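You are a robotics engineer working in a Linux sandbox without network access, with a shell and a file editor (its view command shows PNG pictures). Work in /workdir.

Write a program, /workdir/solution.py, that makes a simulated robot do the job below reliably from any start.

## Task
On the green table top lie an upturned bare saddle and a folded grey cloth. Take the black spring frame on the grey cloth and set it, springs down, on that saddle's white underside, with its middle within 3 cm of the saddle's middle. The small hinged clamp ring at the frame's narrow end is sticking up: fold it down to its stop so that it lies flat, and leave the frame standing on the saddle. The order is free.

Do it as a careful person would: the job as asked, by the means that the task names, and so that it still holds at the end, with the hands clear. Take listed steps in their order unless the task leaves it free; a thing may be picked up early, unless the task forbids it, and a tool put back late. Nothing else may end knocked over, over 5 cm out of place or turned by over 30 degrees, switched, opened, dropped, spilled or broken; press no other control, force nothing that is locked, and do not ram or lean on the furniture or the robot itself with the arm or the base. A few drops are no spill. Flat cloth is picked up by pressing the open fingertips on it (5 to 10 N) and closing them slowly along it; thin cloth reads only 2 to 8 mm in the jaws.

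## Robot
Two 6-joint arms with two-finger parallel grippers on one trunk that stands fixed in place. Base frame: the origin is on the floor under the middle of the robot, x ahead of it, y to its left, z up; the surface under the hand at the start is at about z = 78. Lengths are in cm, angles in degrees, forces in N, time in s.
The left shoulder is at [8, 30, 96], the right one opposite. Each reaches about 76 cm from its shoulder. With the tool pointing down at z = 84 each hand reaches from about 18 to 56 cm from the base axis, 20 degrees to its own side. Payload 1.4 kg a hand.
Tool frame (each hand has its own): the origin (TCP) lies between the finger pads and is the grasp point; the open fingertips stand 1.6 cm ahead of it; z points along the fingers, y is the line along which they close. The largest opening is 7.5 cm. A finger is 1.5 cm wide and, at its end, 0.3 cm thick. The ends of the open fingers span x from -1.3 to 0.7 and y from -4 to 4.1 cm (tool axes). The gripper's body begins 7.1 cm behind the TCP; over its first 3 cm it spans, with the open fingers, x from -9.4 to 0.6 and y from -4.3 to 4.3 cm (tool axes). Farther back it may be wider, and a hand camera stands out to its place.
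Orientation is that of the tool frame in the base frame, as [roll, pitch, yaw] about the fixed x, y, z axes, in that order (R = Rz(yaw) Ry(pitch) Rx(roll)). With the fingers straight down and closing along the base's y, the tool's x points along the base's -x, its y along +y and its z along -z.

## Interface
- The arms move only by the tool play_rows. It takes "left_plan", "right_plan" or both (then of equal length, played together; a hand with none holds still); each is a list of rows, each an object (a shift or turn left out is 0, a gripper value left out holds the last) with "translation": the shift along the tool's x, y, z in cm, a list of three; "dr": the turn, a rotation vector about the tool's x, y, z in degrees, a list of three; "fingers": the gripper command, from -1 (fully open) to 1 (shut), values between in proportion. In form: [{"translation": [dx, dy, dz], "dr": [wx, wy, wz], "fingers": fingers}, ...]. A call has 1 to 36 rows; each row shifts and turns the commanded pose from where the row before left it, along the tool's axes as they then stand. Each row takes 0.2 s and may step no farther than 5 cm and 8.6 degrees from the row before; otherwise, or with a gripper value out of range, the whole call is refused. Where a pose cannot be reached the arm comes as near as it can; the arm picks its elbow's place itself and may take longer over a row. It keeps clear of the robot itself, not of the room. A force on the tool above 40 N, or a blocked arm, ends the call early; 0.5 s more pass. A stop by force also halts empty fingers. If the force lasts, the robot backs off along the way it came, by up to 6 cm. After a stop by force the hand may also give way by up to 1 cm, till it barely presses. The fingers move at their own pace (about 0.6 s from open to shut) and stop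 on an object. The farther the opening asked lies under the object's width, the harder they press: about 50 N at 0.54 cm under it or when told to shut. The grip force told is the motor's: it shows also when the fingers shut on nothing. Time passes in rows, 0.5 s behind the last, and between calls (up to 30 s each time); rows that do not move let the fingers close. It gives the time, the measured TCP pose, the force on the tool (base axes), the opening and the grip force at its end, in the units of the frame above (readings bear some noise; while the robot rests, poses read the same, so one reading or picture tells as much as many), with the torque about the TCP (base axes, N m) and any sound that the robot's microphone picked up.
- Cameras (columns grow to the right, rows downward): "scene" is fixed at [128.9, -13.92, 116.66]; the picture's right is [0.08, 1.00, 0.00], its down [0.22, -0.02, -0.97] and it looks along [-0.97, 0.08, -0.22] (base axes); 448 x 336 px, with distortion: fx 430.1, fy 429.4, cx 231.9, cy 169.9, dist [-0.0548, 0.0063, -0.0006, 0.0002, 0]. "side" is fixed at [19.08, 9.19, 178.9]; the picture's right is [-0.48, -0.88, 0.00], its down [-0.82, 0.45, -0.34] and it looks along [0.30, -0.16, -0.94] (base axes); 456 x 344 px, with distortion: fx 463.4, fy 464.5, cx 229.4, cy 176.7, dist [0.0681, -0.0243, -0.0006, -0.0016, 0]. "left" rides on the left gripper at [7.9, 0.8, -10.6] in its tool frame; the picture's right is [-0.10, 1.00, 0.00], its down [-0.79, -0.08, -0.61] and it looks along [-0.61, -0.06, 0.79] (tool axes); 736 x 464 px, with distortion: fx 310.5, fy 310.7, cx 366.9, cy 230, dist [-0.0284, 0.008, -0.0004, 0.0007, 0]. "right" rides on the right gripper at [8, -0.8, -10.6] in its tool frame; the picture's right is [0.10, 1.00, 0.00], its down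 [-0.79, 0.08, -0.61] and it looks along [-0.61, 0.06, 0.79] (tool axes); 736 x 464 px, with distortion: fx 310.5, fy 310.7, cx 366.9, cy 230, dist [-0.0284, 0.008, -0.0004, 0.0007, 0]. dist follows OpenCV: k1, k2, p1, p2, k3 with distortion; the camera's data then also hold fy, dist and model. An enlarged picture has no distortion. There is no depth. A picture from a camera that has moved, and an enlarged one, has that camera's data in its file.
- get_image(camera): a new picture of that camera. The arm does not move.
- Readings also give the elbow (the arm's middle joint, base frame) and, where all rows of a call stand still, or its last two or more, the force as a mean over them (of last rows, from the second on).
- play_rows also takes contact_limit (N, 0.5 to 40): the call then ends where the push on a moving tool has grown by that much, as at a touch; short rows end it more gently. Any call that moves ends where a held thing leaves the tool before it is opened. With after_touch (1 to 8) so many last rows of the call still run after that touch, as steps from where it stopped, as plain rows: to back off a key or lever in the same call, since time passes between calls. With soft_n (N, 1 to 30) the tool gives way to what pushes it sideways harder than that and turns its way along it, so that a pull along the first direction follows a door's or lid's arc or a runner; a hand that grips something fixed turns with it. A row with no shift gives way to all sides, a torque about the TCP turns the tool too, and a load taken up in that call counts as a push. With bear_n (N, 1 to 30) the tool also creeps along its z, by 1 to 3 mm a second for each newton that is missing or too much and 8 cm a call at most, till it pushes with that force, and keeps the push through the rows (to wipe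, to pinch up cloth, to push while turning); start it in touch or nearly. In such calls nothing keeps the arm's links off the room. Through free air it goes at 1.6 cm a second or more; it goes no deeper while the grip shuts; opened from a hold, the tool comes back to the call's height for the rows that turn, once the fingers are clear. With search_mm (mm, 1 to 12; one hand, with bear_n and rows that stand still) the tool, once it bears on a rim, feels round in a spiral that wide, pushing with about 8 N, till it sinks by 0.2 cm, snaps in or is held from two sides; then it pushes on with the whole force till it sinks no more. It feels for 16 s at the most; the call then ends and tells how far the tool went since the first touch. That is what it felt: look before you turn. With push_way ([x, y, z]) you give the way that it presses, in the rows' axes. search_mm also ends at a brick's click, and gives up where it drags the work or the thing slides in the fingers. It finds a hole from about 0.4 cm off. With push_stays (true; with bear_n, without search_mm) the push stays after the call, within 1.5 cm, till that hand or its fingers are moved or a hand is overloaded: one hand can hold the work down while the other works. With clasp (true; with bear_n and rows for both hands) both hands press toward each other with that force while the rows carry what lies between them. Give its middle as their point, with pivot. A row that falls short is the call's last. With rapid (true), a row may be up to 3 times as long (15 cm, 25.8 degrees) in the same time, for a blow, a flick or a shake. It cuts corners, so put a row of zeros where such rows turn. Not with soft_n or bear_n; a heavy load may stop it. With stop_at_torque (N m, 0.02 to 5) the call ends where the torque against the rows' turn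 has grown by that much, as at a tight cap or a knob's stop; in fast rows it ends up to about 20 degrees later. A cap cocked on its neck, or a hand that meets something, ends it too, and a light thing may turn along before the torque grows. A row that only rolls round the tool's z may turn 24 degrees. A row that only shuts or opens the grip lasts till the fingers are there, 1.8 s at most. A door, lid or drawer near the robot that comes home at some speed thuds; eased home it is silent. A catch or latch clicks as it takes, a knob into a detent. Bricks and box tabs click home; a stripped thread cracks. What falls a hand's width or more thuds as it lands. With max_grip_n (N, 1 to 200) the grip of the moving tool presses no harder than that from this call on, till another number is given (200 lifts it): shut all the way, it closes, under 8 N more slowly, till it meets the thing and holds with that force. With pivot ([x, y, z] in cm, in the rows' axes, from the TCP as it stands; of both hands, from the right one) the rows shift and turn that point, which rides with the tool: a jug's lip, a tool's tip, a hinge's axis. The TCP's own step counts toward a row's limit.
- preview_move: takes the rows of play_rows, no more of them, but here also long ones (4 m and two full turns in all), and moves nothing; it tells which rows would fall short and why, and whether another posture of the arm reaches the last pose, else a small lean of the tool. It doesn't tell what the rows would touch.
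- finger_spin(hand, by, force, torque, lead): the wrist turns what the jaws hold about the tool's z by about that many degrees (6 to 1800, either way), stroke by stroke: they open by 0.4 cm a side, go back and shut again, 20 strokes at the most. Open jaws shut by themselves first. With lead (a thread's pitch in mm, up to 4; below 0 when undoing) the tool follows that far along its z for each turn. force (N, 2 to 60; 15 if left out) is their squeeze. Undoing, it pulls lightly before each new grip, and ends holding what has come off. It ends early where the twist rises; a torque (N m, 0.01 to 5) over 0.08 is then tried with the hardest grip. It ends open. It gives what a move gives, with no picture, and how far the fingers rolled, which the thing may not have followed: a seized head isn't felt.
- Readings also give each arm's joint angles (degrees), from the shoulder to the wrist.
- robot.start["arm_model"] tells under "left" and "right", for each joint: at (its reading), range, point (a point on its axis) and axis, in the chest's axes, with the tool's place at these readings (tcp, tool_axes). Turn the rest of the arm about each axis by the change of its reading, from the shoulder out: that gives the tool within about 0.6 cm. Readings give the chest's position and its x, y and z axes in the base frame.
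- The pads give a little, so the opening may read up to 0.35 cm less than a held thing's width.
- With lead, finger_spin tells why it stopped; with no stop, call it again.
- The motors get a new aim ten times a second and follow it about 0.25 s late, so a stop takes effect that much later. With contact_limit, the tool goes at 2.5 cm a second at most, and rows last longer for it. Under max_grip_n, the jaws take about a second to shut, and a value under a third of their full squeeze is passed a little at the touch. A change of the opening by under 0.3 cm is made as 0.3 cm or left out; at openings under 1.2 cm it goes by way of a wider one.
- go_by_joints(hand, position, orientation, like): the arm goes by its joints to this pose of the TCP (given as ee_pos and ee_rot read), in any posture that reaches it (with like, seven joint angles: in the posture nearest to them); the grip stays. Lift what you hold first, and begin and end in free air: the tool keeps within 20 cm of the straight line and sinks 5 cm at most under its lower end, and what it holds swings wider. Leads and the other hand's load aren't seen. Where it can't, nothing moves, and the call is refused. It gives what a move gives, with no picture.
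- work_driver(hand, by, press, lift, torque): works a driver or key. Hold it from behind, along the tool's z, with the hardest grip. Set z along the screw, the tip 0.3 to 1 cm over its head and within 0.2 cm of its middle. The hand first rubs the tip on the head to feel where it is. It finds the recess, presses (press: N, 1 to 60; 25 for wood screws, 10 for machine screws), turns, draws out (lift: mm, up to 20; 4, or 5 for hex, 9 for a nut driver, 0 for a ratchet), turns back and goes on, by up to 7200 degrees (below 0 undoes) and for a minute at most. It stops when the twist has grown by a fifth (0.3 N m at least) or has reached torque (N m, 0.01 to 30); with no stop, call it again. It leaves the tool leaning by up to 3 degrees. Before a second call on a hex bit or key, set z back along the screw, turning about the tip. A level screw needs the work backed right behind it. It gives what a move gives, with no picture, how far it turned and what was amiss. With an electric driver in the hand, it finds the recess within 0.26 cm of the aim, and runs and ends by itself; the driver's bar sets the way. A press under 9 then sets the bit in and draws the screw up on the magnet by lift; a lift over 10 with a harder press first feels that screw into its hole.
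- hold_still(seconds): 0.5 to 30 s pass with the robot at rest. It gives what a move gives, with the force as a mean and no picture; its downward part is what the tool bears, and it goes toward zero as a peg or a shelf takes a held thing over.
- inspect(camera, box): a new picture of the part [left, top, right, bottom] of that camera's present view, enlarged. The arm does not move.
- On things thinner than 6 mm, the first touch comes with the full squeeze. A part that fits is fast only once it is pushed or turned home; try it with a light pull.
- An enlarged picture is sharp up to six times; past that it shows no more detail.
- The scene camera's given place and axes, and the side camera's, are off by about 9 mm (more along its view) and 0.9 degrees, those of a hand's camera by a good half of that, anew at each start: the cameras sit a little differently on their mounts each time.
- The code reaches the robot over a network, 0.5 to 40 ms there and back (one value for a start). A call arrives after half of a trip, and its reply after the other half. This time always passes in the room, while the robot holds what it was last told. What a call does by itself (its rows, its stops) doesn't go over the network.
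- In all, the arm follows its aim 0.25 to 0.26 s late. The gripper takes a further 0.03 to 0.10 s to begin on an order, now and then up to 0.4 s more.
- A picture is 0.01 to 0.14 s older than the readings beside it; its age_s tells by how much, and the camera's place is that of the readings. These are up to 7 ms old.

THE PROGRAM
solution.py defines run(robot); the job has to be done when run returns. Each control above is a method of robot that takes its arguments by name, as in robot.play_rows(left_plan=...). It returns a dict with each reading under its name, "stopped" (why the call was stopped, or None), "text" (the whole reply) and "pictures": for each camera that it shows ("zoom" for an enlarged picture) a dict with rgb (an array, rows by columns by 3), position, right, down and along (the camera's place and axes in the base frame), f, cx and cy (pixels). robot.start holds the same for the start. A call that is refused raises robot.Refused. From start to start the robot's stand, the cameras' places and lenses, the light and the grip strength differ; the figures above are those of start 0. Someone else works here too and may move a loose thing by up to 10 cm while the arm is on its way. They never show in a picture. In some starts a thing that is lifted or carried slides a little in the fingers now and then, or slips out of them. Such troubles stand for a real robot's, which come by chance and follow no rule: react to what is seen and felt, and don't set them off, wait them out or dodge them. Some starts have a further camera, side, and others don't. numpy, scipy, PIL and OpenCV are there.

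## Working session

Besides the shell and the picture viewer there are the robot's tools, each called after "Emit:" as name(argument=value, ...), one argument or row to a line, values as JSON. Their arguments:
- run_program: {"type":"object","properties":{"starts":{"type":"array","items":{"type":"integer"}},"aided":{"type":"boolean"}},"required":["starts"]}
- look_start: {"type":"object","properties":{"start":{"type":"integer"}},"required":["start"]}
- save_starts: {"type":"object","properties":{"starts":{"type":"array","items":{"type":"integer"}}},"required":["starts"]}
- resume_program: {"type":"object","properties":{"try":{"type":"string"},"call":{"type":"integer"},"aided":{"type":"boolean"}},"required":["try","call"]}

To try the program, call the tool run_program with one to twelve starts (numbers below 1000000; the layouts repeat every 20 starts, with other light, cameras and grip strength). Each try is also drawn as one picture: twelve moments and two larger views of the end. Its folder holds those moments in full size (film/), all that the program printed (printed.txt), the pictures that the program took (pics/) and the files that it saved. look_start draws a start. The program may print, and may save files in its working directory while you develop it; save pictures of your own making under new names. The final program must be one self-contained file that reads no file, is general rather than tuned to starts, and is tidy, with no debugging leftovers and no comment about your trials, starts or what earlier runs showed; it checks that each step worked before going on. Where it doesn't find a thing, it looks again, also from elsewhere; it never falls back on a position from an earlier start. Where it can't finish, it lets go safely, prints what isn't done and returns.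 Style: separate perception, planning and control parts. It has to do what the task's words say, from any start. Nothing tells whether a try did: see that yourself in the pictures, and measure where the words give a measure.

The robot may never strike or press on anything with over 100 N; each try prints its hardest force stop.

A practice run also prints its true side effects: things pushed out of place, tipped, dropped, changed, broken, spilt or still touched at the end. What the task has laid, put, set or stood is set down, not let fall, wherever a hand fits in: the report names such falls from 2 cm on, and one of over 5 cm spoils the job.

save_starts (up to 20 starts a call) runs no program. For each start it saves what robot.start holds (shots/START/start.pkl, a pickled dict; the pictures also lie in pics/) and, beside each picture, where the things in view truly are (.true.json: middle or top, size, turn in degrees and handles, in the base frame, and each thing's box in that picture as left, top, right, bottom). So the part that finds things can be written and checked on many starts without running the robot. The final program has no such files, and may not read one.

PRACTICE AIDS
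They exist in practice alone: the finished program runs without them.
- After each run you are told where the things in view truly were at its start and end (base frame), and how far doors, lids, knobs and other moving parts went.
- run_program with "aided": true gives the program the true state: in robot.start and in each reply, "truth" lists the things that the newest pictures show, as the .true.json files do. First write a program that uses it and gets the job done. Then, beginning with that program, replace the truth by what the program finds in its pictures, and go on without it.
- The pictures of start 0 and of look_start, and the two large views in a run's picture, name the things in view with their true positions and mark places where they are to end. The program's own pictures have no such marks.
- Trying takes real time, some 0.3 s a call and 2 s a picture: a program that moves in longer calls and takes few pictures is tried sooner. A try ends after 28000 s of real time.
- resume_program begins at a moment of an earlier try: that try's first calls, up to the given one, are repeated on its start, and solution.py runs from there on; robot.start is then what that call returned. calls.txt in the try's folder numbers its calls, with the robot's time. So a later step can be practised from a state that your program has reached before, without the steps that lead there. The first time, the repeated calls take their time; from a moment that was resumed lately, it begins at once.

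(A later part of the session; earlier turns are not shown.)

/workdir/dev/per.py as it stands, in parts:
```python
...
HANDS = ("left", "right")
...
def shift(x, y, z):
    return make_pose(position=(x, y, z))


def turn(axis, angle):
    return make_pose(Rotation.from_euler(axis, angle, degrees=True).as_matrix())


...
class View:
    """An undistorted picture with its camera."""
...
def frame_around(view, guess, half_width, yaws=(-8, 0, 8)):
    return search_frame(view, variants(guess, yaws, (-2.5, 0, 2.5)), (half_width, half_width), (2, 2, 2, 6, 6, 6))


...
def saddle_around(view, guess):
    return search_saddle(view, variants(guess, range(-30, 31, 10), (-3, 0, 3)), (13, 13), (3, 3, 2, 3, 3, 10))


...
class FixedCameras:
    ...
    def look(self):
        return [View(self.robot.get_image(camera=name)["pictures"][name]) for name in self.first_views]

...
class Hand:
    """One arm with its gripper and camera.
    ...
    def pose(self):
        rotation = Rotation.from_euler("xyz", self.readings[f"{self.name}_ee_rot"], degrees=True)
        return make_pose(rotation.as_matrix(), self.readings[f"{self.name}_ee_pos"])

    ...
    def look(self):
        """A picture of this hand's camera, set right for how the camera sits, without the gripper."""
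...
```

Emit:
run_program(
  starts=[311,313,314,315,316,317,318,319],
  aided=true,
)

```text
start 311: the program ran to its end; ended at 137 s after 83 calls; force stops 0; side effects: none; picture: runs/038_start311/film.png
truly, at the start (base frame, cm): spring frame middle [56.9, 13.0, 84.3], turned -90.0 degrees; bicycle saddle middle [55.9, -17.6, 82.4], turned -111.0 degrees; seat post clamp middle [58.6, 13.0, 89.3], turned to 80.0 degrees (shut 0.0, open 100.0); flange nut middle [51.0, -31.6, 78.3], turned -50.0 degrees; flange nut middle [55.1, -36.6, 78.3], turned -21.0 degrees; flange nut middle [57.0, -33.7, 78.3], turned -67.0 degrees; flange nut middle [57.2, -35.0, 78.3], turned -44.0 degrees; flange nut middle [58.9, -32.0, 78.3], turned -90.0 degrees; folded cleaning cloth middle [57.0, 13.0, 79.0], turned -90.0 degrees; torn bag of nuts middle [72.2, -38.7, 79.4]
truly, at the end (base frame, cm): spring frame middle [55.3, -17.6, 90.1], turned -138.0 degrees; bicycle saddle middle [55.9, -17.6, 82.4], turned -114.0 degrees; seat post clamp middle [57.5, -20.0, 93.2], turned to -0.0 degrees (shut 0.0, open 100.0); flange nut middle [51.0, -31.6, 78.3], turned -50.0 degrees; flange nut middle [55.1, -36.6, 78.3], turned -21.0 degrees; flange nut middle [57.0, -33.7, 78.3], turned -67.0 degrees; flange nut middle [57.2, -35.0, 78.3], turned -44.0 degrees; flange nut middle [58.9, -32.0, 78.3], turned -90.0 degrees; folded cleaning cloth middle [57.0, 13.0, 79.0], turned -90.0 degrees; torn bag of nuts middle [72.2, -38.7, 79.4]; bottle cap middle [59.3, -71.6, 81.0], turned -53.0 degrees
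truly, parts that move: seat post clamp turns from 0 (shut) to 100 (open) degrees: 80 at the start, -0 to 80 on the way, -0 at the end; seat post clamp turns from 0 (shut) to 100 (open) degrees: 8.3 at the start, -0 to 8.3 on the way, -0 at the end; seat post clamp turns from 0 (shut) to 100 (open) degrees: -0 at the start, -0 to -0 on the way, -0 at the end; seat post clamp turns from 0 (shut) to 100 (open) degrees: -0 at the start, -0 to -0 on the way, -0 at the end
Looking again: the spring frame has left the fingers

start 313: the program ran to its end; ended at 227 s after 111 calls; force stops 0; side effects: saddle frame tipped; saddle frame was dropped, not set down; spring frame was let fall 9 cm into its place; picture: runs/038_start313/film.png
truly, at the start (base frame, cm): spring frame middle [56.9, 18.0, 84.3], turned -90.0 degrees; bicycle saddle middle [55.9, -12.6, 82.4], turned -111.0 degrees; seat post clamp middle [58.6, 18.0, 89.3], turned to 80.0 degrees (shut 0.0, open 100.0); flange nut middle [51.0, -26.6, 78.3], turned -50.0 degrees; flange nut middle [55.1, -31.6, 78.3], turned -21.0 degrees; flange nut middle [57.0, -28.7, 78.3], turned -67.0 degrees; flange nut middle [57.2, -30.0, 78.3], turned -44.0 degrees; flange nut middle [58.9, -27.0, 78.3], turned -90.0 degrees; folded cleaning cloth middle [57.0, 18.0, 79.0], turned -90.0 degrees; torn bag of nuts middle [72.2, -33.7, 79.4]; water bottle middle [67.9, -60.0, 81.0], turned -53.0 degrees
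truly, at the end (base frame, cm): spring frame middle [59.5, 0.7, 86.1], turned -121.0 degrees; bicycle saddle middle [55.7, -12.7, 82.4], turned -112.0 degrees; seat post clamp middle [63.8, 1.3, 87.3], turned to -0.0 degrees (shut 0.0, open 100.0); flange nut middle [51.0, -26.6, 78.3], turned -50.0 degrees; flange nut middle [55.1, -31.6, 78.3], turned -21.0 degrees; flange nut middle [57.2, -30.0, 78.3], turned -44.0 degrees; flange nut middle [57.0, -28.7, 78.3], turned -67.0 degrees; flange nut middle [58.9, -27.0, 78.3], turned -90.0 degrees; folded cleaning cloth middle [57.0, 18.0, 79.0], turned -90.0 degrees; bottle cap middle [59.3, -66.6, 81.0], turned -53.0 degrees; torn bag of nuts middle [72.2, -33.7, 79.4]; water bottle middle [67.9, -60.0, 81.0], turned -53.0 degrees
truly, parts that move: seat post clamp turns from 0 (shut) to 100 (open) degrees: 80 at the start, -0 to 80 on the way, -0 at the end; seat post clamp turns from 0 (shut) to 100 (open) degrees: 32.3 at the start, 18.1 to 32.3 on the way, 18.1 at the end; seat post clamp turns from 0 (shut) to 100 (open) degrees: -0 at the start, -0 to -0 on the way, -0 at the end; seat post clamp turns from 0 (shut) to 100 (open) degrees: -0 at the start, -0 to -0 on the way, -0 at the end; seat post clamp turns from 0 (shut) to 100 (open) degrees: -0 at the start, -0 to -0 on the way, -0 at the end; seat post clamp turns from 0 (shut) to 100 (open) degrees: -0 at the start, -0 to -0 on the way, -0 at the end
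Looking again: the spring frame has left the fingers
Looking again: the spring frame isn't where it was seen
Looking again: the spring frame isn't where it was seen
Looking again: the spring frame isn't where it was seen
Looking again: the spring frame isn't where it was seen
Looking again: the spring frame isn't where it was seen
Looking again: the spring frame isn't where it was seen
Not done: the clamp ring wasn't seen to lie flat.
Not done: the spring frame wasn't seen to stand in the middle of the saddle.

start 314: the program ran to its end; ended at 141 s after 85 calls; force stops 0; side effects: none; picture: runs/038_start314/film.png
truly, at the start (base frame, cm): spring frame middle [56.9, 13.0, 84.3], turned -90.0 degrees; bicycle saddle middle [55.9, -17.6, 82.4], turned -111.0 degrees; seat post clamp middle [58.6, 13.0, 89.3], turned to 80.0 degrees (shut 0.0, open 100.0); flange nut middle [51.0, -31.6, 78.3], turned -50.0 degrees; flange nut middle [55.1, -36.6, 78.3], turned -21.0 degrees; flange nut middle [57.0, -33.7, 78.3], turned -67.0 degrees; flange nut middle [57.2, -35.0, 78.3], turned -44.0 degrees; flange nut middle [58.9, -32.0, 78.3], turned -90.0 degrees; folded cleaning cloth middle [57.0, 13.0, 79.0], turned -90.0 degrees; torn bag of nuts middle [72.2, -38.7, 79.4]
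truly, at the end (base frame, cm): spring frame middle [55.4, -16.9, 90.1], turned -137.0 degrees; bicycle saddle middle [55.8, -17.5, 82.4], turned -113.0 degrees; seat post clamp middle [57.6, -19.3, 93.2], turned to 0.0 degrees (shut 0.0, open 100.0); flange nut middle [51.0, -31.6, 78.3], turned -50.0 degrees; flange nut middle [55.1, -36.6, 78.3], turned -21.0 degrees; flange nut middle [57.0, -33.7, 78.3], turned -67.0 degrees; flange nut middle [57.2, -35.0, 78.3], turned -44.0 degrees; flange nut middle [58.9, -32.0, 78.3], turned -90.0 degrees; folded cleaning cloth middle [57.0, 13.0, 79.0], turned -90.0 degrees; torn bag of nuts middle [72.2, -38.7, 79.4]
truly, parts that move: seat post clamp turns from 0 (shut) to 100 (open) degrees: 80 at the start, -0 to 80 on the way, 0 at the end; seat post clamp turns from 0 (shut) to 100 (open) degrees: 26.9 at the start, -0 to 26.9 on the way, -0 at the end; seat post clamp turns from 0 (shut) to 100 (open) degrees: -0 at the start, -0 to -0 on the way, -0 at the end; seat post clamp turns from 0 (shut) to 100 (open) degrees: -0 at the start, -0 to -0 on the way, -0 at the end; seat post clamp turns from 0 (shut) to 100 (open) degrees: -0 at the start, -0 to -0 on the way, -0 at the end; seat post clamp turns from 0 (shut) to 100 (open) degrees: 0.2 at the start, 0.2 to 0.2 on the way, 0.2 at the end; seat post clamp turns from 0 (shut) to 100 (open) degrees: 0.2 at the start, 0.2 to 0.2 on the way, 0.2 at the end
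Looking again: the spring frame has left the fingers

start 315: the program ran to its end; ended at 394 s after 129 calls; force stops 0; side effects: saddle frame tipped; rag was pushed out of place; saddle frame was dropped, not set down; picture: runs/038_start315/film.png
truly, at the start (base frame, cm): spring frame middle [56.9, 18.0, 84.3], turned -90.0 degrees; bicycle saddle middle [55.9, -12.6, 82.4], turned -111.0 degrees; seat post clamp middle [58.6, 18.0, 89.3], turned to 80.0 degrees (shut 0.0, open 100.0); flange nut middle [51.0, -26.6, 78.3], turned -50.0 degrees; flange nut middle [55.1, -31.6, 78.3], turned -21.0 degrees; flange nut middle [57.0, -28.7, 78.3], turned -67.0 degrees; flange nut middle [57.2, -30.0, 78.3], turned -44.0 degrees; flange nut middle [58.9, -27.0, 78.3], turned -90.0 degrees; folded cleaning cloth middle [57.0, 18.0, 79.0], turned -90.0 degrees; torn bag of nuts middle [72.2, -33.7, 79.4]; water bottle middle [67.9, -60.0, 81.0], turned -53.0 degrees
truly, at the end (base frame, cm): spring frame middle [61.2, 16.5, 82.5], turned 97.0 degrees; bicycle saddle middle [55.9, -12.6, 82.4], turned -111.0 degrees; seat post clamp middle [64.3, 16.9, 79.3], turned to 0.4 degrees (shut 0.0, open 100.0); flange nut middle [51.0, -26.6, 78.3], turned -50.0 degrees; folded cleaning cloth middle [51.2, 25.1, 79.0], turned -68.0 degrees; flange nut middle [55.1, -31.6, 78.3], turned -21.0 degrees; flange nut middle [57.2, -30.0, 78.3], turned -44.0 degrees; flange nut middle [57.0, -28.7, 78.3], turned -67.0 degrees; flange nut middle [58.9, -27.0, 78.3], turned -90.0 degrees; bottle cap middle [59.3, -66.6, 81.0], turned -53.0 degrees; torn bag of nuts middle [72.2, -33.7, 79.4]; water bottle middle [67.9, -60.0, 81.0], turned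 -53.0 degrees
truly, parts that move: seat post clamp turns from 0 (shut) to 100 (open) degrees: 80 at the start, -0 to 80 on the way, 0.4 at the end; seat post clamp turns from 0 (shut) to 100 (open) degrees: 26.5 at the start, -0 to 26.5 on the way, -0 at the end; seat post clamp turns from 0 (shut) to 100 (open) degrees: -0 at the start, -0 to -0 on the way, -0 at the end; seat post clamp turns from 0 (shut) to 100 (open) degrees: -0 at the start, -0 to -0 on the way, -0 at the end; seat post clamp turns from 0 (shut) to 100 (open) degrees: -0 at the start, -0 to -0 on the way, -0 at the end
Looking again: the spring frame has left the fingers
Looking again: the spring frame wasn't found
Looking again: the spring frame wasn't found
Looking again: the spring frame wasn't found
Looking again: the spring frame wasn't found
Looking again: the spring frame wasn't found
Looking again: the spring frame wasn't found
Not done: the clamp ring wasn't seen to lie flat.
Not done: the spring frame wasn't seen to stand in the middle of the saddle.

start 316: the program ran to its end; ended at 136 s after 84 calls; force stops 0; side effects: none; picture: runs/038_start316/film.png
truly, at the start (base frame, cm): spring frame middle [56.9, 13.0, 84.3], turned -90.0 degrees; bicycle saddle middle [55.9, -17.6, 82.4], turned -111.0 degrees; seat post clamp middle [58.6, 13.0, 89.3], turned to 80.0 degrees (shut 0.0, open 100.0); flange nut middle [51.0, -31.6, 78.3], turned -50.0 degrees; flange nut middle [55.1, -36.6, 78.3], turned -21.0 degrees; flange nut middle [57.0, -33.7, 78.3], turned -67.0 degrees; flange nut middle [57.2, -35.0, 78.3], turned -44.0 degrees; flange nut middle [58.9, -32.0, 78.3], turned -90.0 degrees; folded cleaning cloth middle [57.0, 13.0, 79.0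], turned -90.0 degrees; torn bag of nuts middle [72.2, -38.7, 79.4]
truly, at the end (base frame, cm): spring frame middle [58.8, -17.2, 90.1], turned -127.0 degrees; bicycle saddle middle [58.9, -16.9, 82.4], turned -102.0 degrees; seat post clamp middle [61.4, -19.2, 93.2], turned to -0.0 degrees (shut 0.0, open 100.0); flange nut middle [51.0, -31.6, 78.3], turned -50.0 degrees; flange nut middle [55.1, -36.6, 78.3], turned -21.0 degrees; flange nut middle [57.0, -33.7, 78.3], turned -67.0 degrees; flange nut middle [57.2, -35.0, 78.3], turned -44.0 degrees; flange nut middle [58.9, -32.0, 78.3], turned -90.0 degrees; folded cleaning cloth middle [57.0, 13.0, 79.0], turned -90.0 degrees; torn bag of nuts middle [72.2, -38.7, 79.4]
truly, parts that move: seat post clamp turns from 0 (shut) to 100 (open) degrees: 80 at the start, -0 to 80 on the way, -0 at the end; seat post clamp turns from 0 (shut) to 100 (open) degrees: 27.1 at the start, 15 to 27.1 on the way, 15 at the end; seat post clamp turns from 0 (shut) to 100 (open) degrees: -0 at the start, -0 to -0 on the way, -0 at the end; seat post clamp turns from 0 (shut) to 100 (open) degrees: -0 at the start, -0 to -0 on the way, -0 at the end; seat post clamp turns from 0 (shut) to 100 (open) degrees: -0 at the start, -0 to -0 on the way, -0 at the end; seat post clamp turns from 0 (shut) to 100 (open) degrees: -0 at the start, -0 to -0 on the way, -0 at the end; seat post clamp turns from 0 (shut) to 100 (open) degrees: -0 at the start, -0 to -0 on the way, -0 at the end; seat post clamp turns from 0 (shut) to 100 (open) degrees: -0 at the start, -0 to -0 on the way, -0 at the end
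Looking again: the spring frame has left the fingers

start 317: the program ran to its end; ended at 397 s after 135 calls; force stops 0; side effects: saddle frame tipped; saddle frame was dropped, not set down; picture: runs/038_start317/film.png
truly, at the start (base frame, cm): spring frame middle [56.9, 13.0, 84.3], turned -90.0 degrees; bicycle saddle middle [55.9, -17.6, 82.4], turned -111.0 degrees; seat post clamp middle [58.6, 13.0, 89.3], turned to 80.0 degrees (shut 0.0, open 100.0); flange nut middle [51.0, -31.6, 78.3], turned -50.0 degrees; flange nut middle [55.1, -36.6, 78.3], turned -21.0 degrees; flange nut middle [57.0, -33.7, 78.3], turned -67.0 degrees; flange nut middle [57.2, -35.0, 78.3], turned -44.0 degrees; flange nut middle [58.9, -32.0, 78.3], turned -90.0 degrees; folded cleaning cloth middle [57.0, 13.0, 79.0], turned -90.0 degrees; torn bag of nuts middle [72.2, -38.7, 79.4]
truly, at the end (base frame, cm): spring frame middle [66.6, 15.9, 82.7], turned 57.0 degrees; bicycle saddle middle [56.0, -17.7, 82.4], turned -111.0 degrees; seat post clamp middle [68.9, 14.2, 79.2], turned to -0.0 degrees (shut 0.0, open 100.0); flange nut middle [51.0, -31.6, 78.3], turned -50.0 degrees; flange nut middle [55.1, -36.6, 78.3], turned -21.0 degrees; flange nut middle [57.0, -33.7, 78.3], turned -67.0 degrees; flange nut middle [57.2, -35.0, 78.3], turned -44.0 degrees; flange nut middle [58.9, -32.0, 78.3], turned -90.0 degrees; folded cleaning cloth middle [56.1, 12.9, 79.0], turned -90.0 degrees; torn bag of nuts middle [72.2, -38.7, 79.4]
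truly, parts that move: seat post clamp turns from 0 (shut) to 100 (open) degrees: 80 at the start, -0 to 80 on the way, -0 at the end; seat post clamp turns from 0 (shut) to 100 (open) degrees: 26.6 at the start, -0 to 26.6 on the way, -0 at the end; seat post clamp turns from 0 (shut) to 100 (open) degrees: -0 at the start, -0 to -0 on the way, -0 at the end; seat post clamp turns from 0 (shut) to 100 (open) degrees: -0 at the start, -0 to -0 on the way, -0 at the end; seat post clamp turns from 0 (shut) to 100 (open) degrees: -0 at the start, -0 to -0 on the way, -0 at the end
Looking again: the spring frame has left the fingers
Looking again: the spring frame wasn't found
Looking again: the spring frame wasn't found
Looking again: the spring frame wasn't found
Looking again: the spring frame wasn't found
Looking again: the spring frame wasn't found
Looking again: the spring frame wasn't found
Not done: the clamp ring wasn't seen to lie flat.
Not done: the spring frame wasn't seen to stand in the middle of the saddle.

start 318: the program ran to its end; ended at 132 s after 81 calls; force stops 0; side effects: none; picture: runs/038_start318/film.png
truly, at the start (base frame, cm): spring frame middle [56.9, 13.0, 84.3], turned -90.0 degrees; bicycle saddle middle [55.9, -17.6, 82.4], turned -111.0 degrees; seat post clamp middle [58.6, 13.0, 89.3], turned to 80.0 degrees (shut 0.0, open 100.0); flange nut middle [51.0, -31.6, 78.3], turned -50.0 degrees; flange nut middle [55.1, -36.6, 78.3], turned -21.0 degrees; flange nut middle [57.0, -33.7, 78.3], turned -67.0 degrees; flange nut middle [57.2, -35.0, 78.3], turned -44.0 degrees; flange nut middle [58.9, -32.0, 78.3], turned -90.0 degrees; folded cleaning cloth middle [57.0, 13.0, 79.0], turned -90.0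 degrees; torn bag of nuts middle [72.2, -38.7, 79.4]
truly, at the end (base frame, cm): spring frame middle [58.2, -16.8, 90.1], turned -126.0 degrees; bicycle saddle middle [58.4, -16.4, 82.4], turned -101.0 degrees; seat post clamp middle [60.8, -18.7, 93.2], turned to -0.0 degrees (shut 0.0, open 100.0); flange nut middle [51.0, -31.6, 78.3], turned -50.0 degrees; flange nut middle [55.1, -36.6, 78.3], turned -21.0 degrees; flange nut middle [57.0, -33.7, 78.3], turned -67.0 degrees; flange nut middle [57.2, -35.0, 78.3], turned -44.0 degrees; flange nut middle [58.9, -32.0, 78.3], turned -90.0 degrees; folded cleaning cloth middle [57.0, 13.1, 79.0], turned -90.0 degrees; torn bag of nuts middle [72.2, -38.7, 79.4]
truly, parts that move: seat post clamp turns from 0 (shut) to 100 (open) degrees: 80 at the start, -0 to 80 on the way, -0 at the end; seat post clamp turns from 0 (shut) to 100 (open) degrees: 20.3 at the start, -0 to 20.3 on the way, -0 at the end; seat post clamp turns from 0 (shut) to 100 (open) degrees: -0 at the start, -0 to -0 on the way, -0 at the end; seat post clamp turns from 0 (shut) to 100 (open) degrees: -0 at the start, -0 to -0 on the way, -0 at the end; seat post clamp turns from 0 (shut) to 100 (open) degrees: -0 at the start, -0 to -0 on the way, -0 at the end
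Looking again: the spring frame has left the fingers

start 319: the program ran to its end; ended at 302 s after 165 calls; force stops 0; side effects: none; picture: runs/038_start319/film.png
truly, at the start (base frame, cm): spring frame middle [56.9, 13.0, 84.3], turned -90.0 degrees; bicycle saddle middle [55.9, -17.6, 82.4], turned -111.0 degrees; seat post clamp middle [58.6, 13.0, 89.3], turned to 80.0 degrees (shut 0.0, open 100.0); flange nut middle [51.0, -31.6, 78.3], turned -50.0 degrees; flange nut middle [55.1, -36.6, 78.3], turned -21.0 degrees; flange nut middle [57.0, -33.7, 78.3], turned -67.0 degrees; flange nut middle [57.2, -35.0, 78.3], turned -44.0 degrees; flange nut middle [58.9, -32.0, 78.3], turned -90.0 degrees; folded cleaning cloth middle [57.0, 13.0, 79.0], turned -90.0 degrees; torn bag of nuts middle [72.2, -38.7, 79.4]
truly, at the end (base frame, cm): spring frame middle [53.1, -23.1, 90.6], turned -142.0 degrees; bicycle saddle middle [55.6, -17.9, 82.4], turned -113.0 degrees; seat post clamp middle [55.3, -25.5, 93.6], turned to -0.0 degrees (shut 0.0, open 100.0); flange nut middle [51.0, -31.6, 78.3], turned -50.0 degrees; flange nut middle [55.1, -36.6, 78.3], turned -21.0 degrees; flange nut middle [57.0, -33.7, 78.3], turned -67.0 degrees; flange nut middle [57.2, -35.0, 78.3], turned -44.0 degrees; flange nut middle [58.9, -32.0, 78.3], turned -90.0 degrees; folded cleaning cloth middle [57.0, 12.9, 79.0], turned -90.0 degrees; torn bag of nuts middle [72.2, -38.7, 79.4]; bottle cap middle [59.3, -71.6, 81.0], turned -53.0 degrees
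truly, parts that move: seat post clamp turns from 0 (shut) to 100 (open) degrees: 80 at the start, -0 to 80 on the way, -0 at the end; seat post clamp turns from 0 (shut) to 100 (open) degrees: 28.1 at the start, 10 to 28.1 on the way, 10 at the end; seat post clamp turns from 0 (shut) to 100 (open) degrees: -0 at the start, -0 to -0 on the way, -0 at the end; seat post clamp turns from 0 (shut) to 100 (open) degrees: -0 at the start, -0 to -0 on the way, -0 at the end; seat post clamp turns from 0 (shut) to 100 (open) degrees: 9.8 at the start, -0 to 9.8 on the way, -0 at the end; seat post clamp turns from 0 (shut) to 100 (open) degrees: -0 at the start, -0 to -0 on the way, -0 at the end
Looking again: the spring frame has left the fingers
Looking again: the spring frame isn't where it was seen
Looking again: the spring frame isn't where it was seen
Looking again: the spring frame isn't where it was seen
Looking again: the spring frame isn't where it was seen
Looking again: the spring frame isn't where it was seen
Not done: the spring frame wasn't seen to stand in the middle of the saddle.
```

```bash
cd /workdir && cp dev/final_029.py solution.py; for d in runs/038_*; do echo $d $(grep -A6 "^DROP" $d/log.txt | grep "DROP\|TRUE" | cut -c1-200 | tr '\n' ' '); done
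```

```text
runs/038_start311 DROP at 9 0.8319999999999936 #42 get_image scene TRUE spring ([58.8, -4.0, 86.1], -119.0, 65) TRUE bicycl ([55.8, -17.6, 82.4], -111.0, 0)
runs/038_start313 DROP at 8 0.4841000000000122 #40 get_image scene TRUE spring ([59.5, 0.7, 86.1], -121.0, 66) TRUE bicycl ([55.7, -12.7, 82.4], -112.0, 0)
runs/038_start314 DROP at 9 0.8237000000000307 #41 get_image scene TRUE spring ([59.8, -4.1, 86.1], -123.0, 66) TRUE bicycl ([55.7, -17.5, 82.4], -112.0, 0) TRUE seat p 0.2
runs/038_start315 DROP at 10 0.9868999999998778 #40 get_image scene TRUE spring ([61.2, 16.5, 82.5], 97.0, 178) TRUE seat p 0.4 TRUE folded ([51.2, 25.1, 79.0], -68.0, 0)
runs/038_start316 DROP at 8 0.4493999999999687 #44 get_image scene TRUE spring ([61.7, -5.6, 85.9], -116.0, 68) TRUE bicycl ([56.3, -17.6, 82.6], -115.0, 6)
runs/038_start317 DROP at 9 0.9928999999999633 #46 get_image scene TRUE spring ([66.6, 15.9, 82.7], 57.0, 172) TRUE bicycl ([56.0, -17.7, 82.4], -111.0, 0) TRUE folded ([56.1, 12.9, 79.0], -90.0, 0)
runs/038_start318 DROP at 8 0.09539999999992688 #41 get_image scene TRUE spring ([59.0, -4.6, 86.1], -115.0, 66) TRUE bicycl ([56.1, -18.0, 82.4], -108.0, 0)
runs/038_start319 DROP at 8 0.49099999999987176 #53 get_image scene TRUE spring ([59.1, -4.7, 86.1], -119.0, 66) TRUE bicycl ([55.5, -17.9, 82.4], -113.0, 0)
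```

```bash
cd /workdir && sed -n '/^DROP/,$p' runs/038_start313/log.txt | grep -v "trail\|^PARK\|^LOCATE\|camera_mount" | sed -n '14,42p' | cut -c1-150; echo ------; sed -n '/^DROP/,$p' runs/038_start319/log.txt | grep -v "trail\|^PARK\|^LOCATE\|camera_mount\|saddle_a\|inspect side\|^COMPARE\|^FIND\|^WATCH\|^LEAVE\|^WITHD\|play_rows" | sed -n '16,100p' | cut -c1-135
```

```text
   #43 t=54.6 l 1 rows -> [50.25, -0.88, 110.12] w=7.5   
   #44 go_by_joints 
   #45 t=58.5 l 13 rows -> [35.0, 37.81, 97.99] w=7.5   
ADVANCE
LEAVE_FRAME
SURVEY
   #46 get_image scene
   #47 get_image side
  saddle_anywhere: Fit(0.87 seen 1.00 [ 55.9  -12.21  87.08] hd -21.8 lean 1.2) [0.7s]
  saddle_anywhere: Fit(0.84 seen 1.00 [ 55.85 -12.75  86.6 ] hd -20.2 lean 0.3) [0.7s]
   #48 get_image scene
   #49 get_image side
  frame_anywhere: Fit(0.55 seen 1.00 [56.91 -2.17 85.12] hd -32.8 lean 65.5) [10.0s]
  frame_anywhere: Fit(0.79 seen 1.00 [58.12 -2.81 84.01] hd -32.9 lean 66.1) [12.4s]
  plan_carry: left tilt 68 place hd -49 [0.5s]
CARRY_TO_SADDLE
PICK_UP
EXAMINE
   #50 t=85.8 l 11 rows -> [51.2, 6.01, 99.0] w=7.5   
   #51 get_image left
  frame_around: Fit(0.72 seen 0.88 [57.86 -2.31 83.72] hd -33.2 lean 62.9) [0.4s]
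  ring_angle_in: Ring(0.0 2.2) [0.2s]
APPROACH
   #52 t=89.3 l 12 rows -> [57.75, 11.74, 90.52] w=7.5   
   #53 t=90.0 l 1 rows -> [57.6, 11.73, 89.84] w=7.5   
   #54 get_image left
  refind_frame: Fit(0.41 seen 0.98 [57.91 -2.15 83.02] hd -35.9 lean 62.8) [0.3s]
SETBACK approach the spring frame isn't where it was seen
SETBACK pick_up the spring frame isn't where it was seen
------
SURVEY
   #59 get_image scene
   #60 get_image side
   #61 get_image scene
   #62 get_image side
  frame_anywhere: Fit(0.50 seen 1.00 [56.48 -9.77 84.35] hd -29.0 lean 67.0) [8.9s]
  frame_anywhere: Fit(0.74 seen 1.00 [57.4  -6.83 84.16] hd -29.1 lean 65.7) [12.5s]
  plan_carry: left tilt 63 place hd -47 [0.6s]
CARRY_TO_SADDLE
PICK_UP
EXAMINE
   #63 t=99.8 l 12 rows -> [51.1, 1.75, 98.76] w=7.51   
   #64 get_image left
  frame_around: Fit(0.66 seen 0.97 [ 57.52 -10.26  86.78] hd -31.0 lean 69.4) [0.7s]
  ring_angle_in: Ring(0.0 3.2) [0.3s]
APPROACH
   #65 t=103.9 l 13 rows -> [55.94, 4.27, 91.58] w=7.51   
   #66 t=104.6 l 1 rows -> [55.83, 4.36, 90.97] w=7.51   
   #67 get_image left
  refind_frame: Fit(0.56 seen 0.98 [55.37 -8.16 86.97] hd -33.6 lean 67.7) [0.3s]
   #68 t=105.8 l 2 rows -> [54.4, 6.37, 90.64] w=7.51   
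   #69 t=106.6 l 1 rows -> [54.25, 6.4, 91.42] w=7.51   
   #70 get_image left
  refind_frame: Fit(0.58 seen 0.98 [55.26 -8.02 87.16] hd -33.6 lean 67.1) [0.3s]
   #71 t=108.0 l 3 rows -> [55.67, 2.25, 91.42] w=7.51   
TAKE_HOLD
   #72 t=109.5 l 5 rows -> [57.78, -1.69, 90.14] w=7.51   
   #73 t=111.0 l 1 rows -> [57.76, -1.67, 89.93] w=5.97   
   #74 t=116.5 l 25 rows -> [57.31, -3.58, 97.08] w=5.97   
LINE_UP
   #75 inspect scene TRUE spring ([59.2, -2.7, 90.9], -124.0, 6)
  frame_around: Fit(0.46 seen 1.00 [58.28 -3.89 86.52] hd -33.4 lean 4.6) [0.3s]
  frame_around: Fit(0.34 seen 1.00 [59.05 -1.05 86.96] hd -33.3 lean 5.1) [0.3s]
  frame_around: Fit(0.22 seen 1.00 [58.22 -1.13 87.74] hd -34.7 lean 19.0) [0.2s]
  frame_around: Fit(0.20 seen 1.00 [60.52 -0.92 86.56] hd -38.7 lean 19.3) [0.3s]
  frame_and_saddle: ([ 55.39 -16.5   85.8 ] hd -20.1 lean 0.0, [-1.73 17.45  1.61] hd -10.7 lean 5.8) [1.4s]
BRING_OVER
   #77 t=119.4 l 5 rows -> [56.7, -3.04, 99.87] w=5.97   
   #78 t=121.5 l 8 rows -> [51.55, -18.43, 102.12] w=5.97   
   #79 t=122.9 l 4 rows -> [51.45, -18.61, 101.01] w=5.97   
   #80 t=125.2 r 8 rows -> [40.73, -31.94, 109.18] w=7.51   
   #81 get_image right TRUE spring ([53.8, -18.3, 94.7], -139.0, 2)
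   #82 inspect scene
  frame_around: Fit(0.76 seen 1.00 [ 53.05 -20.44  90.27] hd -48.3 lean 2.4) [0.3s]
  frame_around: Fit(0.39 seen 1.00 [ 54.16 -17.17  90.47] hd -48.7 lean 1.8) [0.3s]
  frame_around: Fit(0.21 seen 1.00 [ 53.89 -16.77  89.69] hd -48.6 lean 10.2) [0.3s]
  frame_around: Fit(0.19 seen 1.00 [ 53.86 -17.1   95.13] hd -50.7 lean 24.8) [0.3s]
  frame_around: Fit(0.59 seen 1.00 [ 52.89 -18.13  90.96] hd -48.2 lean 2.9) [0.4s]
  frame_and_saddle: ([ 54.15 -17.94  85.8 ] hd -18.4 lean 0.0, [-0.08  4.55  7.12] hd -24.6 lean 4.1) [2.2s]
BRING_OVER
   #84 t=129.8 l 8 rows -> [50.16, -22.45, 99.16] w=5.97   
   #85 t=130.6 r 1 rows -> [39.92, -33.46, 109.07] w=7.51   
   #86 get_image right TRUE spring ([52.5, -22.2, 92.8], -142.0, 2)
   #87 inspect scene
  frame_around: Fit(0.77 seen 1.00 [ 51.61 -24.46  88.46] hd -50.6 lean 2.5) [0.3s]
  frame_around: Fit(0.36 seen 1.00 [ 52.41 -21.15  89.04] hd -51.2 lean 1.6) [0.3s]
  frame_around: Fit(0.21 seen 1.00 [ 50.78 -18.99  93.48] hd -52.7 lean 20.9) [0.3s]
  frame_around: Fit(0.21 seen 1.00 [ 53.   -21.4   89.18] hd -48.2 lean 11.7) [0.3s]
  frame_around: Fit(0.58 seen 1.00 [ 52.84 -21.72  88.69] hd -50.7 lean 0.9) [0.3s]
  frame_and_saddle: ([ 52.7  -23.06  85.8 ] hd -23.6 lean 0.0, [-0.34  0.08  5.22] hd -27.0 lean 0.7) [2.0s]
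SET_DOWN
   #89 t=134.5 l 6 rows -> [50.34, -22.92, 97.13] w=5.97   
   #90 t=136.4 l 7 rows -> [50.54, -23.52, 96.8] w=5.97   
   #91 t=137.2 l 1 rows -> [50.56, -23.6, 96.75] w=5.97   
   #92 t=138.1 l 1 rows -> [50.49, -23.49, 96.15] w=7.48   
   #93 t=140.0 l 7 rows -> [47.45, -19.65, 102.47] w=7.48   
ADVANCE
SEE_TO_RING
  plan_fold: (right, ) [0.0s]
EXAMINE
   #94 t=143.9 l 17 rows -> [34.96, 38.01, 98.15] w=7.48   
   #95 t=147.3 r 14 rows -> [44.95, -14.43, 101.42] w=7.51   
   #96 get_image right TRUE spring ([53.1, -23.1, 90.6], -142.0, 5) TRUE bicycl ([55.6, -17.9, 82.4], -113.0, 0)
  frame_around: Fit(0.62 seen 0.99 [ 51.88 -23.36  85.5 ] hd -51.2 lean 7.0) [0.4s]
  ring_angle_in: Ring(0.0 3.3) [0.2s]
CHECK_SEAT
   #97 t=151.2 r 14 rows -> [35.58, -40.65, 106.82] w=7.51   
   #98 get_image right
   #99 inspect scene
  frame_around: Fit(0.70 seen 1.00 [ 52.04 -25.33  86.21] hd -50.6 lean 4.4) [0.4s]
  frame_around: Fit(0.71 seen 1.00 [ 53.   -22.12  86.43] hd -50.9 lean 4.2) [0.4s]
  frame_around: Fit(0.68 seen 1.00 [ 53.6  -22.72  86.89] hd -51.0 lean 3.7) [0.3s]
  frame_and_saddle: ([ 54.35 -19.97  85.8 ] hd -20.9 lean 0.0, [-0.49 -5.99  0.56] hd -31.3 lean 4.1) [1.7s]
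  plan_carry: left tilt 68 place hd -48 [0.2s]
CARRY_TO_SADDLE
```

```bash
cd /workdir && sed -n '/#81 get_image/,$p' runs/038_start319/log.txt | grep  "saddle_around\|#8[126] \|#87\|#98\|#99" | head -16 | cut -c1-120; sed -n '/#99 inspect/,$p' runs/038_start319/log.txt | grep "refind\|frame_aro\|SETBACK adv\|frame_any" | sed -n '4,16p' | cut -c1-110
python3 - <<'E'
import sys,pickle; sys.path.insert(0,'dev')
from per import *
L=pickle.load(open('runs/038_start319/log.pkl','rb'))
ims=[]
for i in (81,82,83,86,87,88):
    n,kw,r=L[i]; p=list(r['pictures'].values())[0]['rgb']; ims.append(cv2.resize(p,(400,280)))
k=[i for i,(n,kw,r) in enumerate(L) if i>100 and n=='get_image' and kw['camera']=='left'][:2]
for i in k: ims.append(cv2.resize(L[i][2]['pictures']['left']['rgb'],(400,280)))
M=pickle.load(open('runs/038_start313/log.pkl','rb')); ims.append(cv2.resize(M[54][2]['pictures']['left']['rgb'],(400,280)))
cv2.imwrite('dev/m319.png',np.vstack([np.hstack(ims[i:i+3]) for i in (0,3,6)])[...,::-1])
E
```

```text
   #81 get_image right TRUE spring ([53.8, -18.3, 94.7], -139.0, 2)
   #82 inspect scene
  saddle_around: Fit(0.79 seen 1.00 [ 52.46 -23.25  83.83] hd -23.7 lean 2.6) [0.3s]
  saddle_around: Fit(0.56 seen 1.00 [ 55.23 -16.3   87.16] hd -22.3 lean 1.4) [0.2s]
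  saddle_around: Fit(0.84 seen 1.00 [ 54.15 -17.94  86.65] hd -18.4 lean 1.1) [0.2s]
   #86 get_image right TRUE spring ([52.5, -22.2, 92.8], -142.0, 2)
   #87 inspect scene
  saddle_around: Fit(0.80 seen 1.00 [ 52.7  -23.06  83.94] hd -23.6 lean 2.4) [0.2s]
  saddle_around: Fit(0.49 seen 1.00 [ 55.4  -16.34  86.39] hd -21.6 lean 0.9) [0.2s]
  saddle_around: Fit(0.57 seen 1.00 [ 56.25 -15.79  84.37] hd -21.9 lean 3.5) [0.2s]
   #98 get_image right
   #99 inspect scene
  saddle_around: Fit(0.79 seen 1.00 [ 54.35 -19.97  85.47] hd -20.9 lean 1.4) [0.3s]
  saddle_around: Fit(0.67 seen 1.00 [ 55.18 -16.18  87.36] hd -22.7 lean 1.0) [0.2s]
  saddle_around: Fit(0.70 seen 1.00 [ 55.92 -17.92  86.88] hd -15.0 lean 1.3) [0.2s]
  saddle_around: Fit(0.82 seen 1.00 [ 52.5  -23.15  83.83] hd -21.2 lean 2.5) [0.2s]
  frame_around: Fit(0.21 seen 1.00 [ 58.91 -31.74  88.49] hd -44.6 lean 3.6) [0.6s]
  frame_around: Fit(0.24 seen 1.00 [ 62.83 -32.94  84.46] hd -22.7 lean 13.1) [0.8s]
  frame_around: Fit(0.23 seen 1.00 [ 55.86 -29.42  88.71] hd -55.0 lean 10.3) [0.6s]
  frame_around: Fit(0.24 seen 1.00 [ 62.45 -32.5   84.14] hd -21.8 lean 12.8) [0.6s]
SETBACK advance the spring frame isn't where it was seen
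  frame_anywhere: Fit(0.66 seen 1.00 [ 52.14 -25.21  86.4 ] hd -50.7 lean 5.2) [6.3s]
  frame_anywhere: Fit(0.75 seen 1.00 [ 53.39 -22.49  85.51] hd -50.9 lean 4.3) [8.5s]
  frame_around: Fit(0.57 seen 1.00 [ 51.88 -23.37  85.6 ] hd -51.0 lean 7.0) [0.6s]
  frame_around: Fit(0.74 seen 1.00 [ 52.16 -25.11  86.31] hd -50.6 lean 4.5) [0.3s]
  frame_around: Fit(0.71 seen 1.00 [ 53.01 -22.2   86.31] hd -51.0 lean 4.8) [0.3s]
  frame_around: Fit(0.65 seen 1.00 [ 53.29 -22.61  86.56] hd -51.1 lean 3.5) [0.4s]
  frame_around: Fit(0.10 seen 1.00 [ 58.41 -26.37  87.51] hd -48.5 lean 9.3) [0.4s]
  frame_around: Fit(0.24 seen 1.00 [ 62.6  -32.43  85.9 ] hd -21.0 lean 11.8) [0.6s]
```

View /workdir/dev/m319.png

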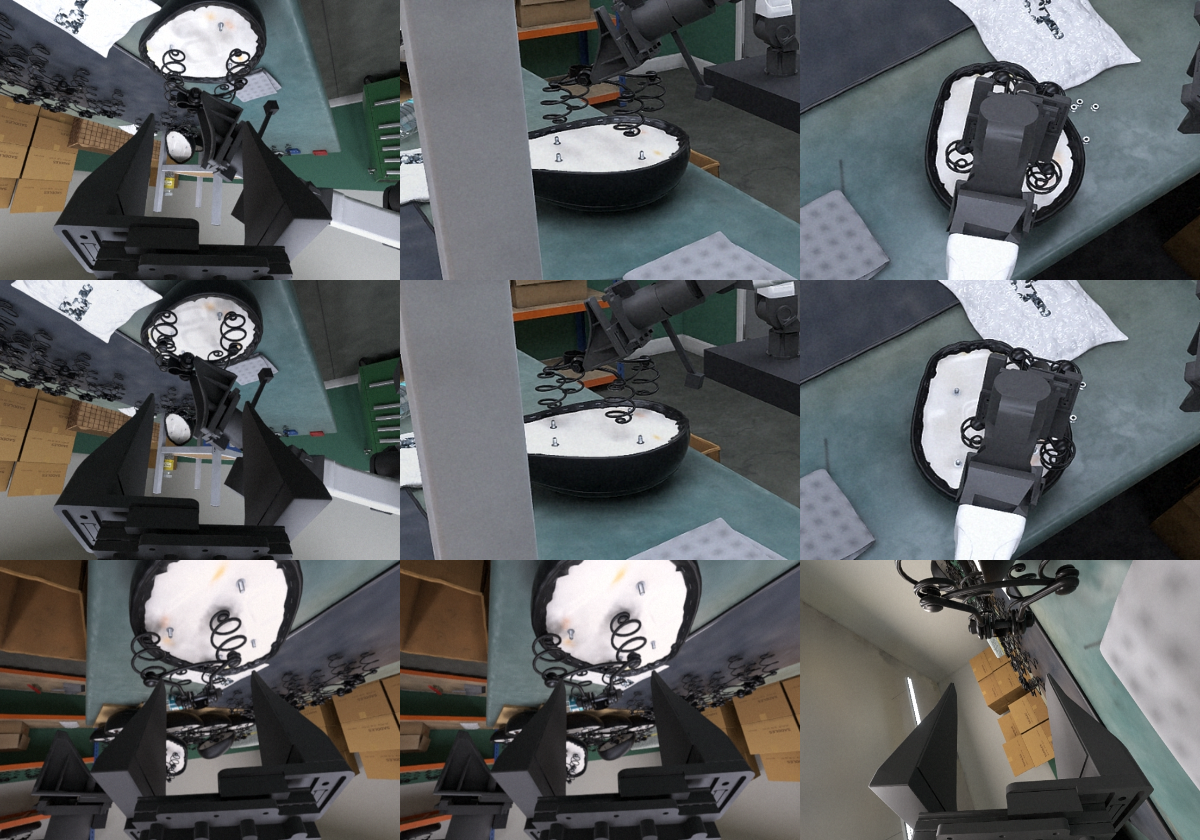

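```bash
cd /workdir && cat > dev/t42.py <<'E'
import sys,pickle,glob; sys.path.insert(0,'dev')
from per import *
class R: pass
def things(r):
    th=r['truth']; th=th['things'] if isinstance(th,dict) else th
    return {t['name']:t for t in th if t['centre'][0]<78 and abs(t['centre'][1])<45}
out=[]
for d in sorted(glob.glob('runs/02[2-5]_*')+glob.glob('runs/02[78]_*')+glob.glob('runs/03[678]_*')):
    try: L=pickle.load(open(d+'/log.pkl','rb'))
    except Exception: continue
    if 'truth' not in L[0][2]: continue
    rb=R(); rb.start=L[0][2]; hands={n:Hand(rb,n) for n in HANDS}
    for i,(n,kw,r) in enumerate(L):
        if n=='inspect' and kw['camera']=='scene':
            views={'scene':View(r['pictures']['zoom'])}; rr=[r]
            if L[i+1][0]=='inspect': views['side']=View(L[i+1][2]['pictures']['zoom']); rr.append(L[i+1][2])
            if L[i-1][0]=='get_image' and L[i-1][1]['camera'] in HANDS:
                c=L[i-1][1]['camera']; rb.get_image=lambda camera:L[i-1][2]; views['hand']=hands[c].look(); rr.append(L[i-1][2])
            th={}
            for x in rr[::-1]: th.update(things(x))
            if 'spring frame' not in th or 'bicycle saddle' not in th or th['spring frame']['tilt']>8: continue
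            f,s=th['spring frame'],th['bicycle saddle']
            F=shift(*f['centre'])@turn('z',f['yaw']+90)@shift(0,0,-4.3); S=shift(*s['centre'][:2],85.8)@turn('z',s['yaw']+90)
            rec=dict(d=d,i=i,F=F,S=S,v={})
            for k,v in views.items():
                sf=saddle_around(v,S); ff=frame_around(v,F,7)
                rec['v'][k]=(v.pose[:3,3],tuple(ff),tuple(sf))
            out.append(rec)
pickle.dump(out,open('dev/fus2.pkl','wb')); print(len(out))
E
time python3 dev/t42.py
```

```text
136
real	2m50.140s
user	2m50.450s
sys	0m5.709s
```

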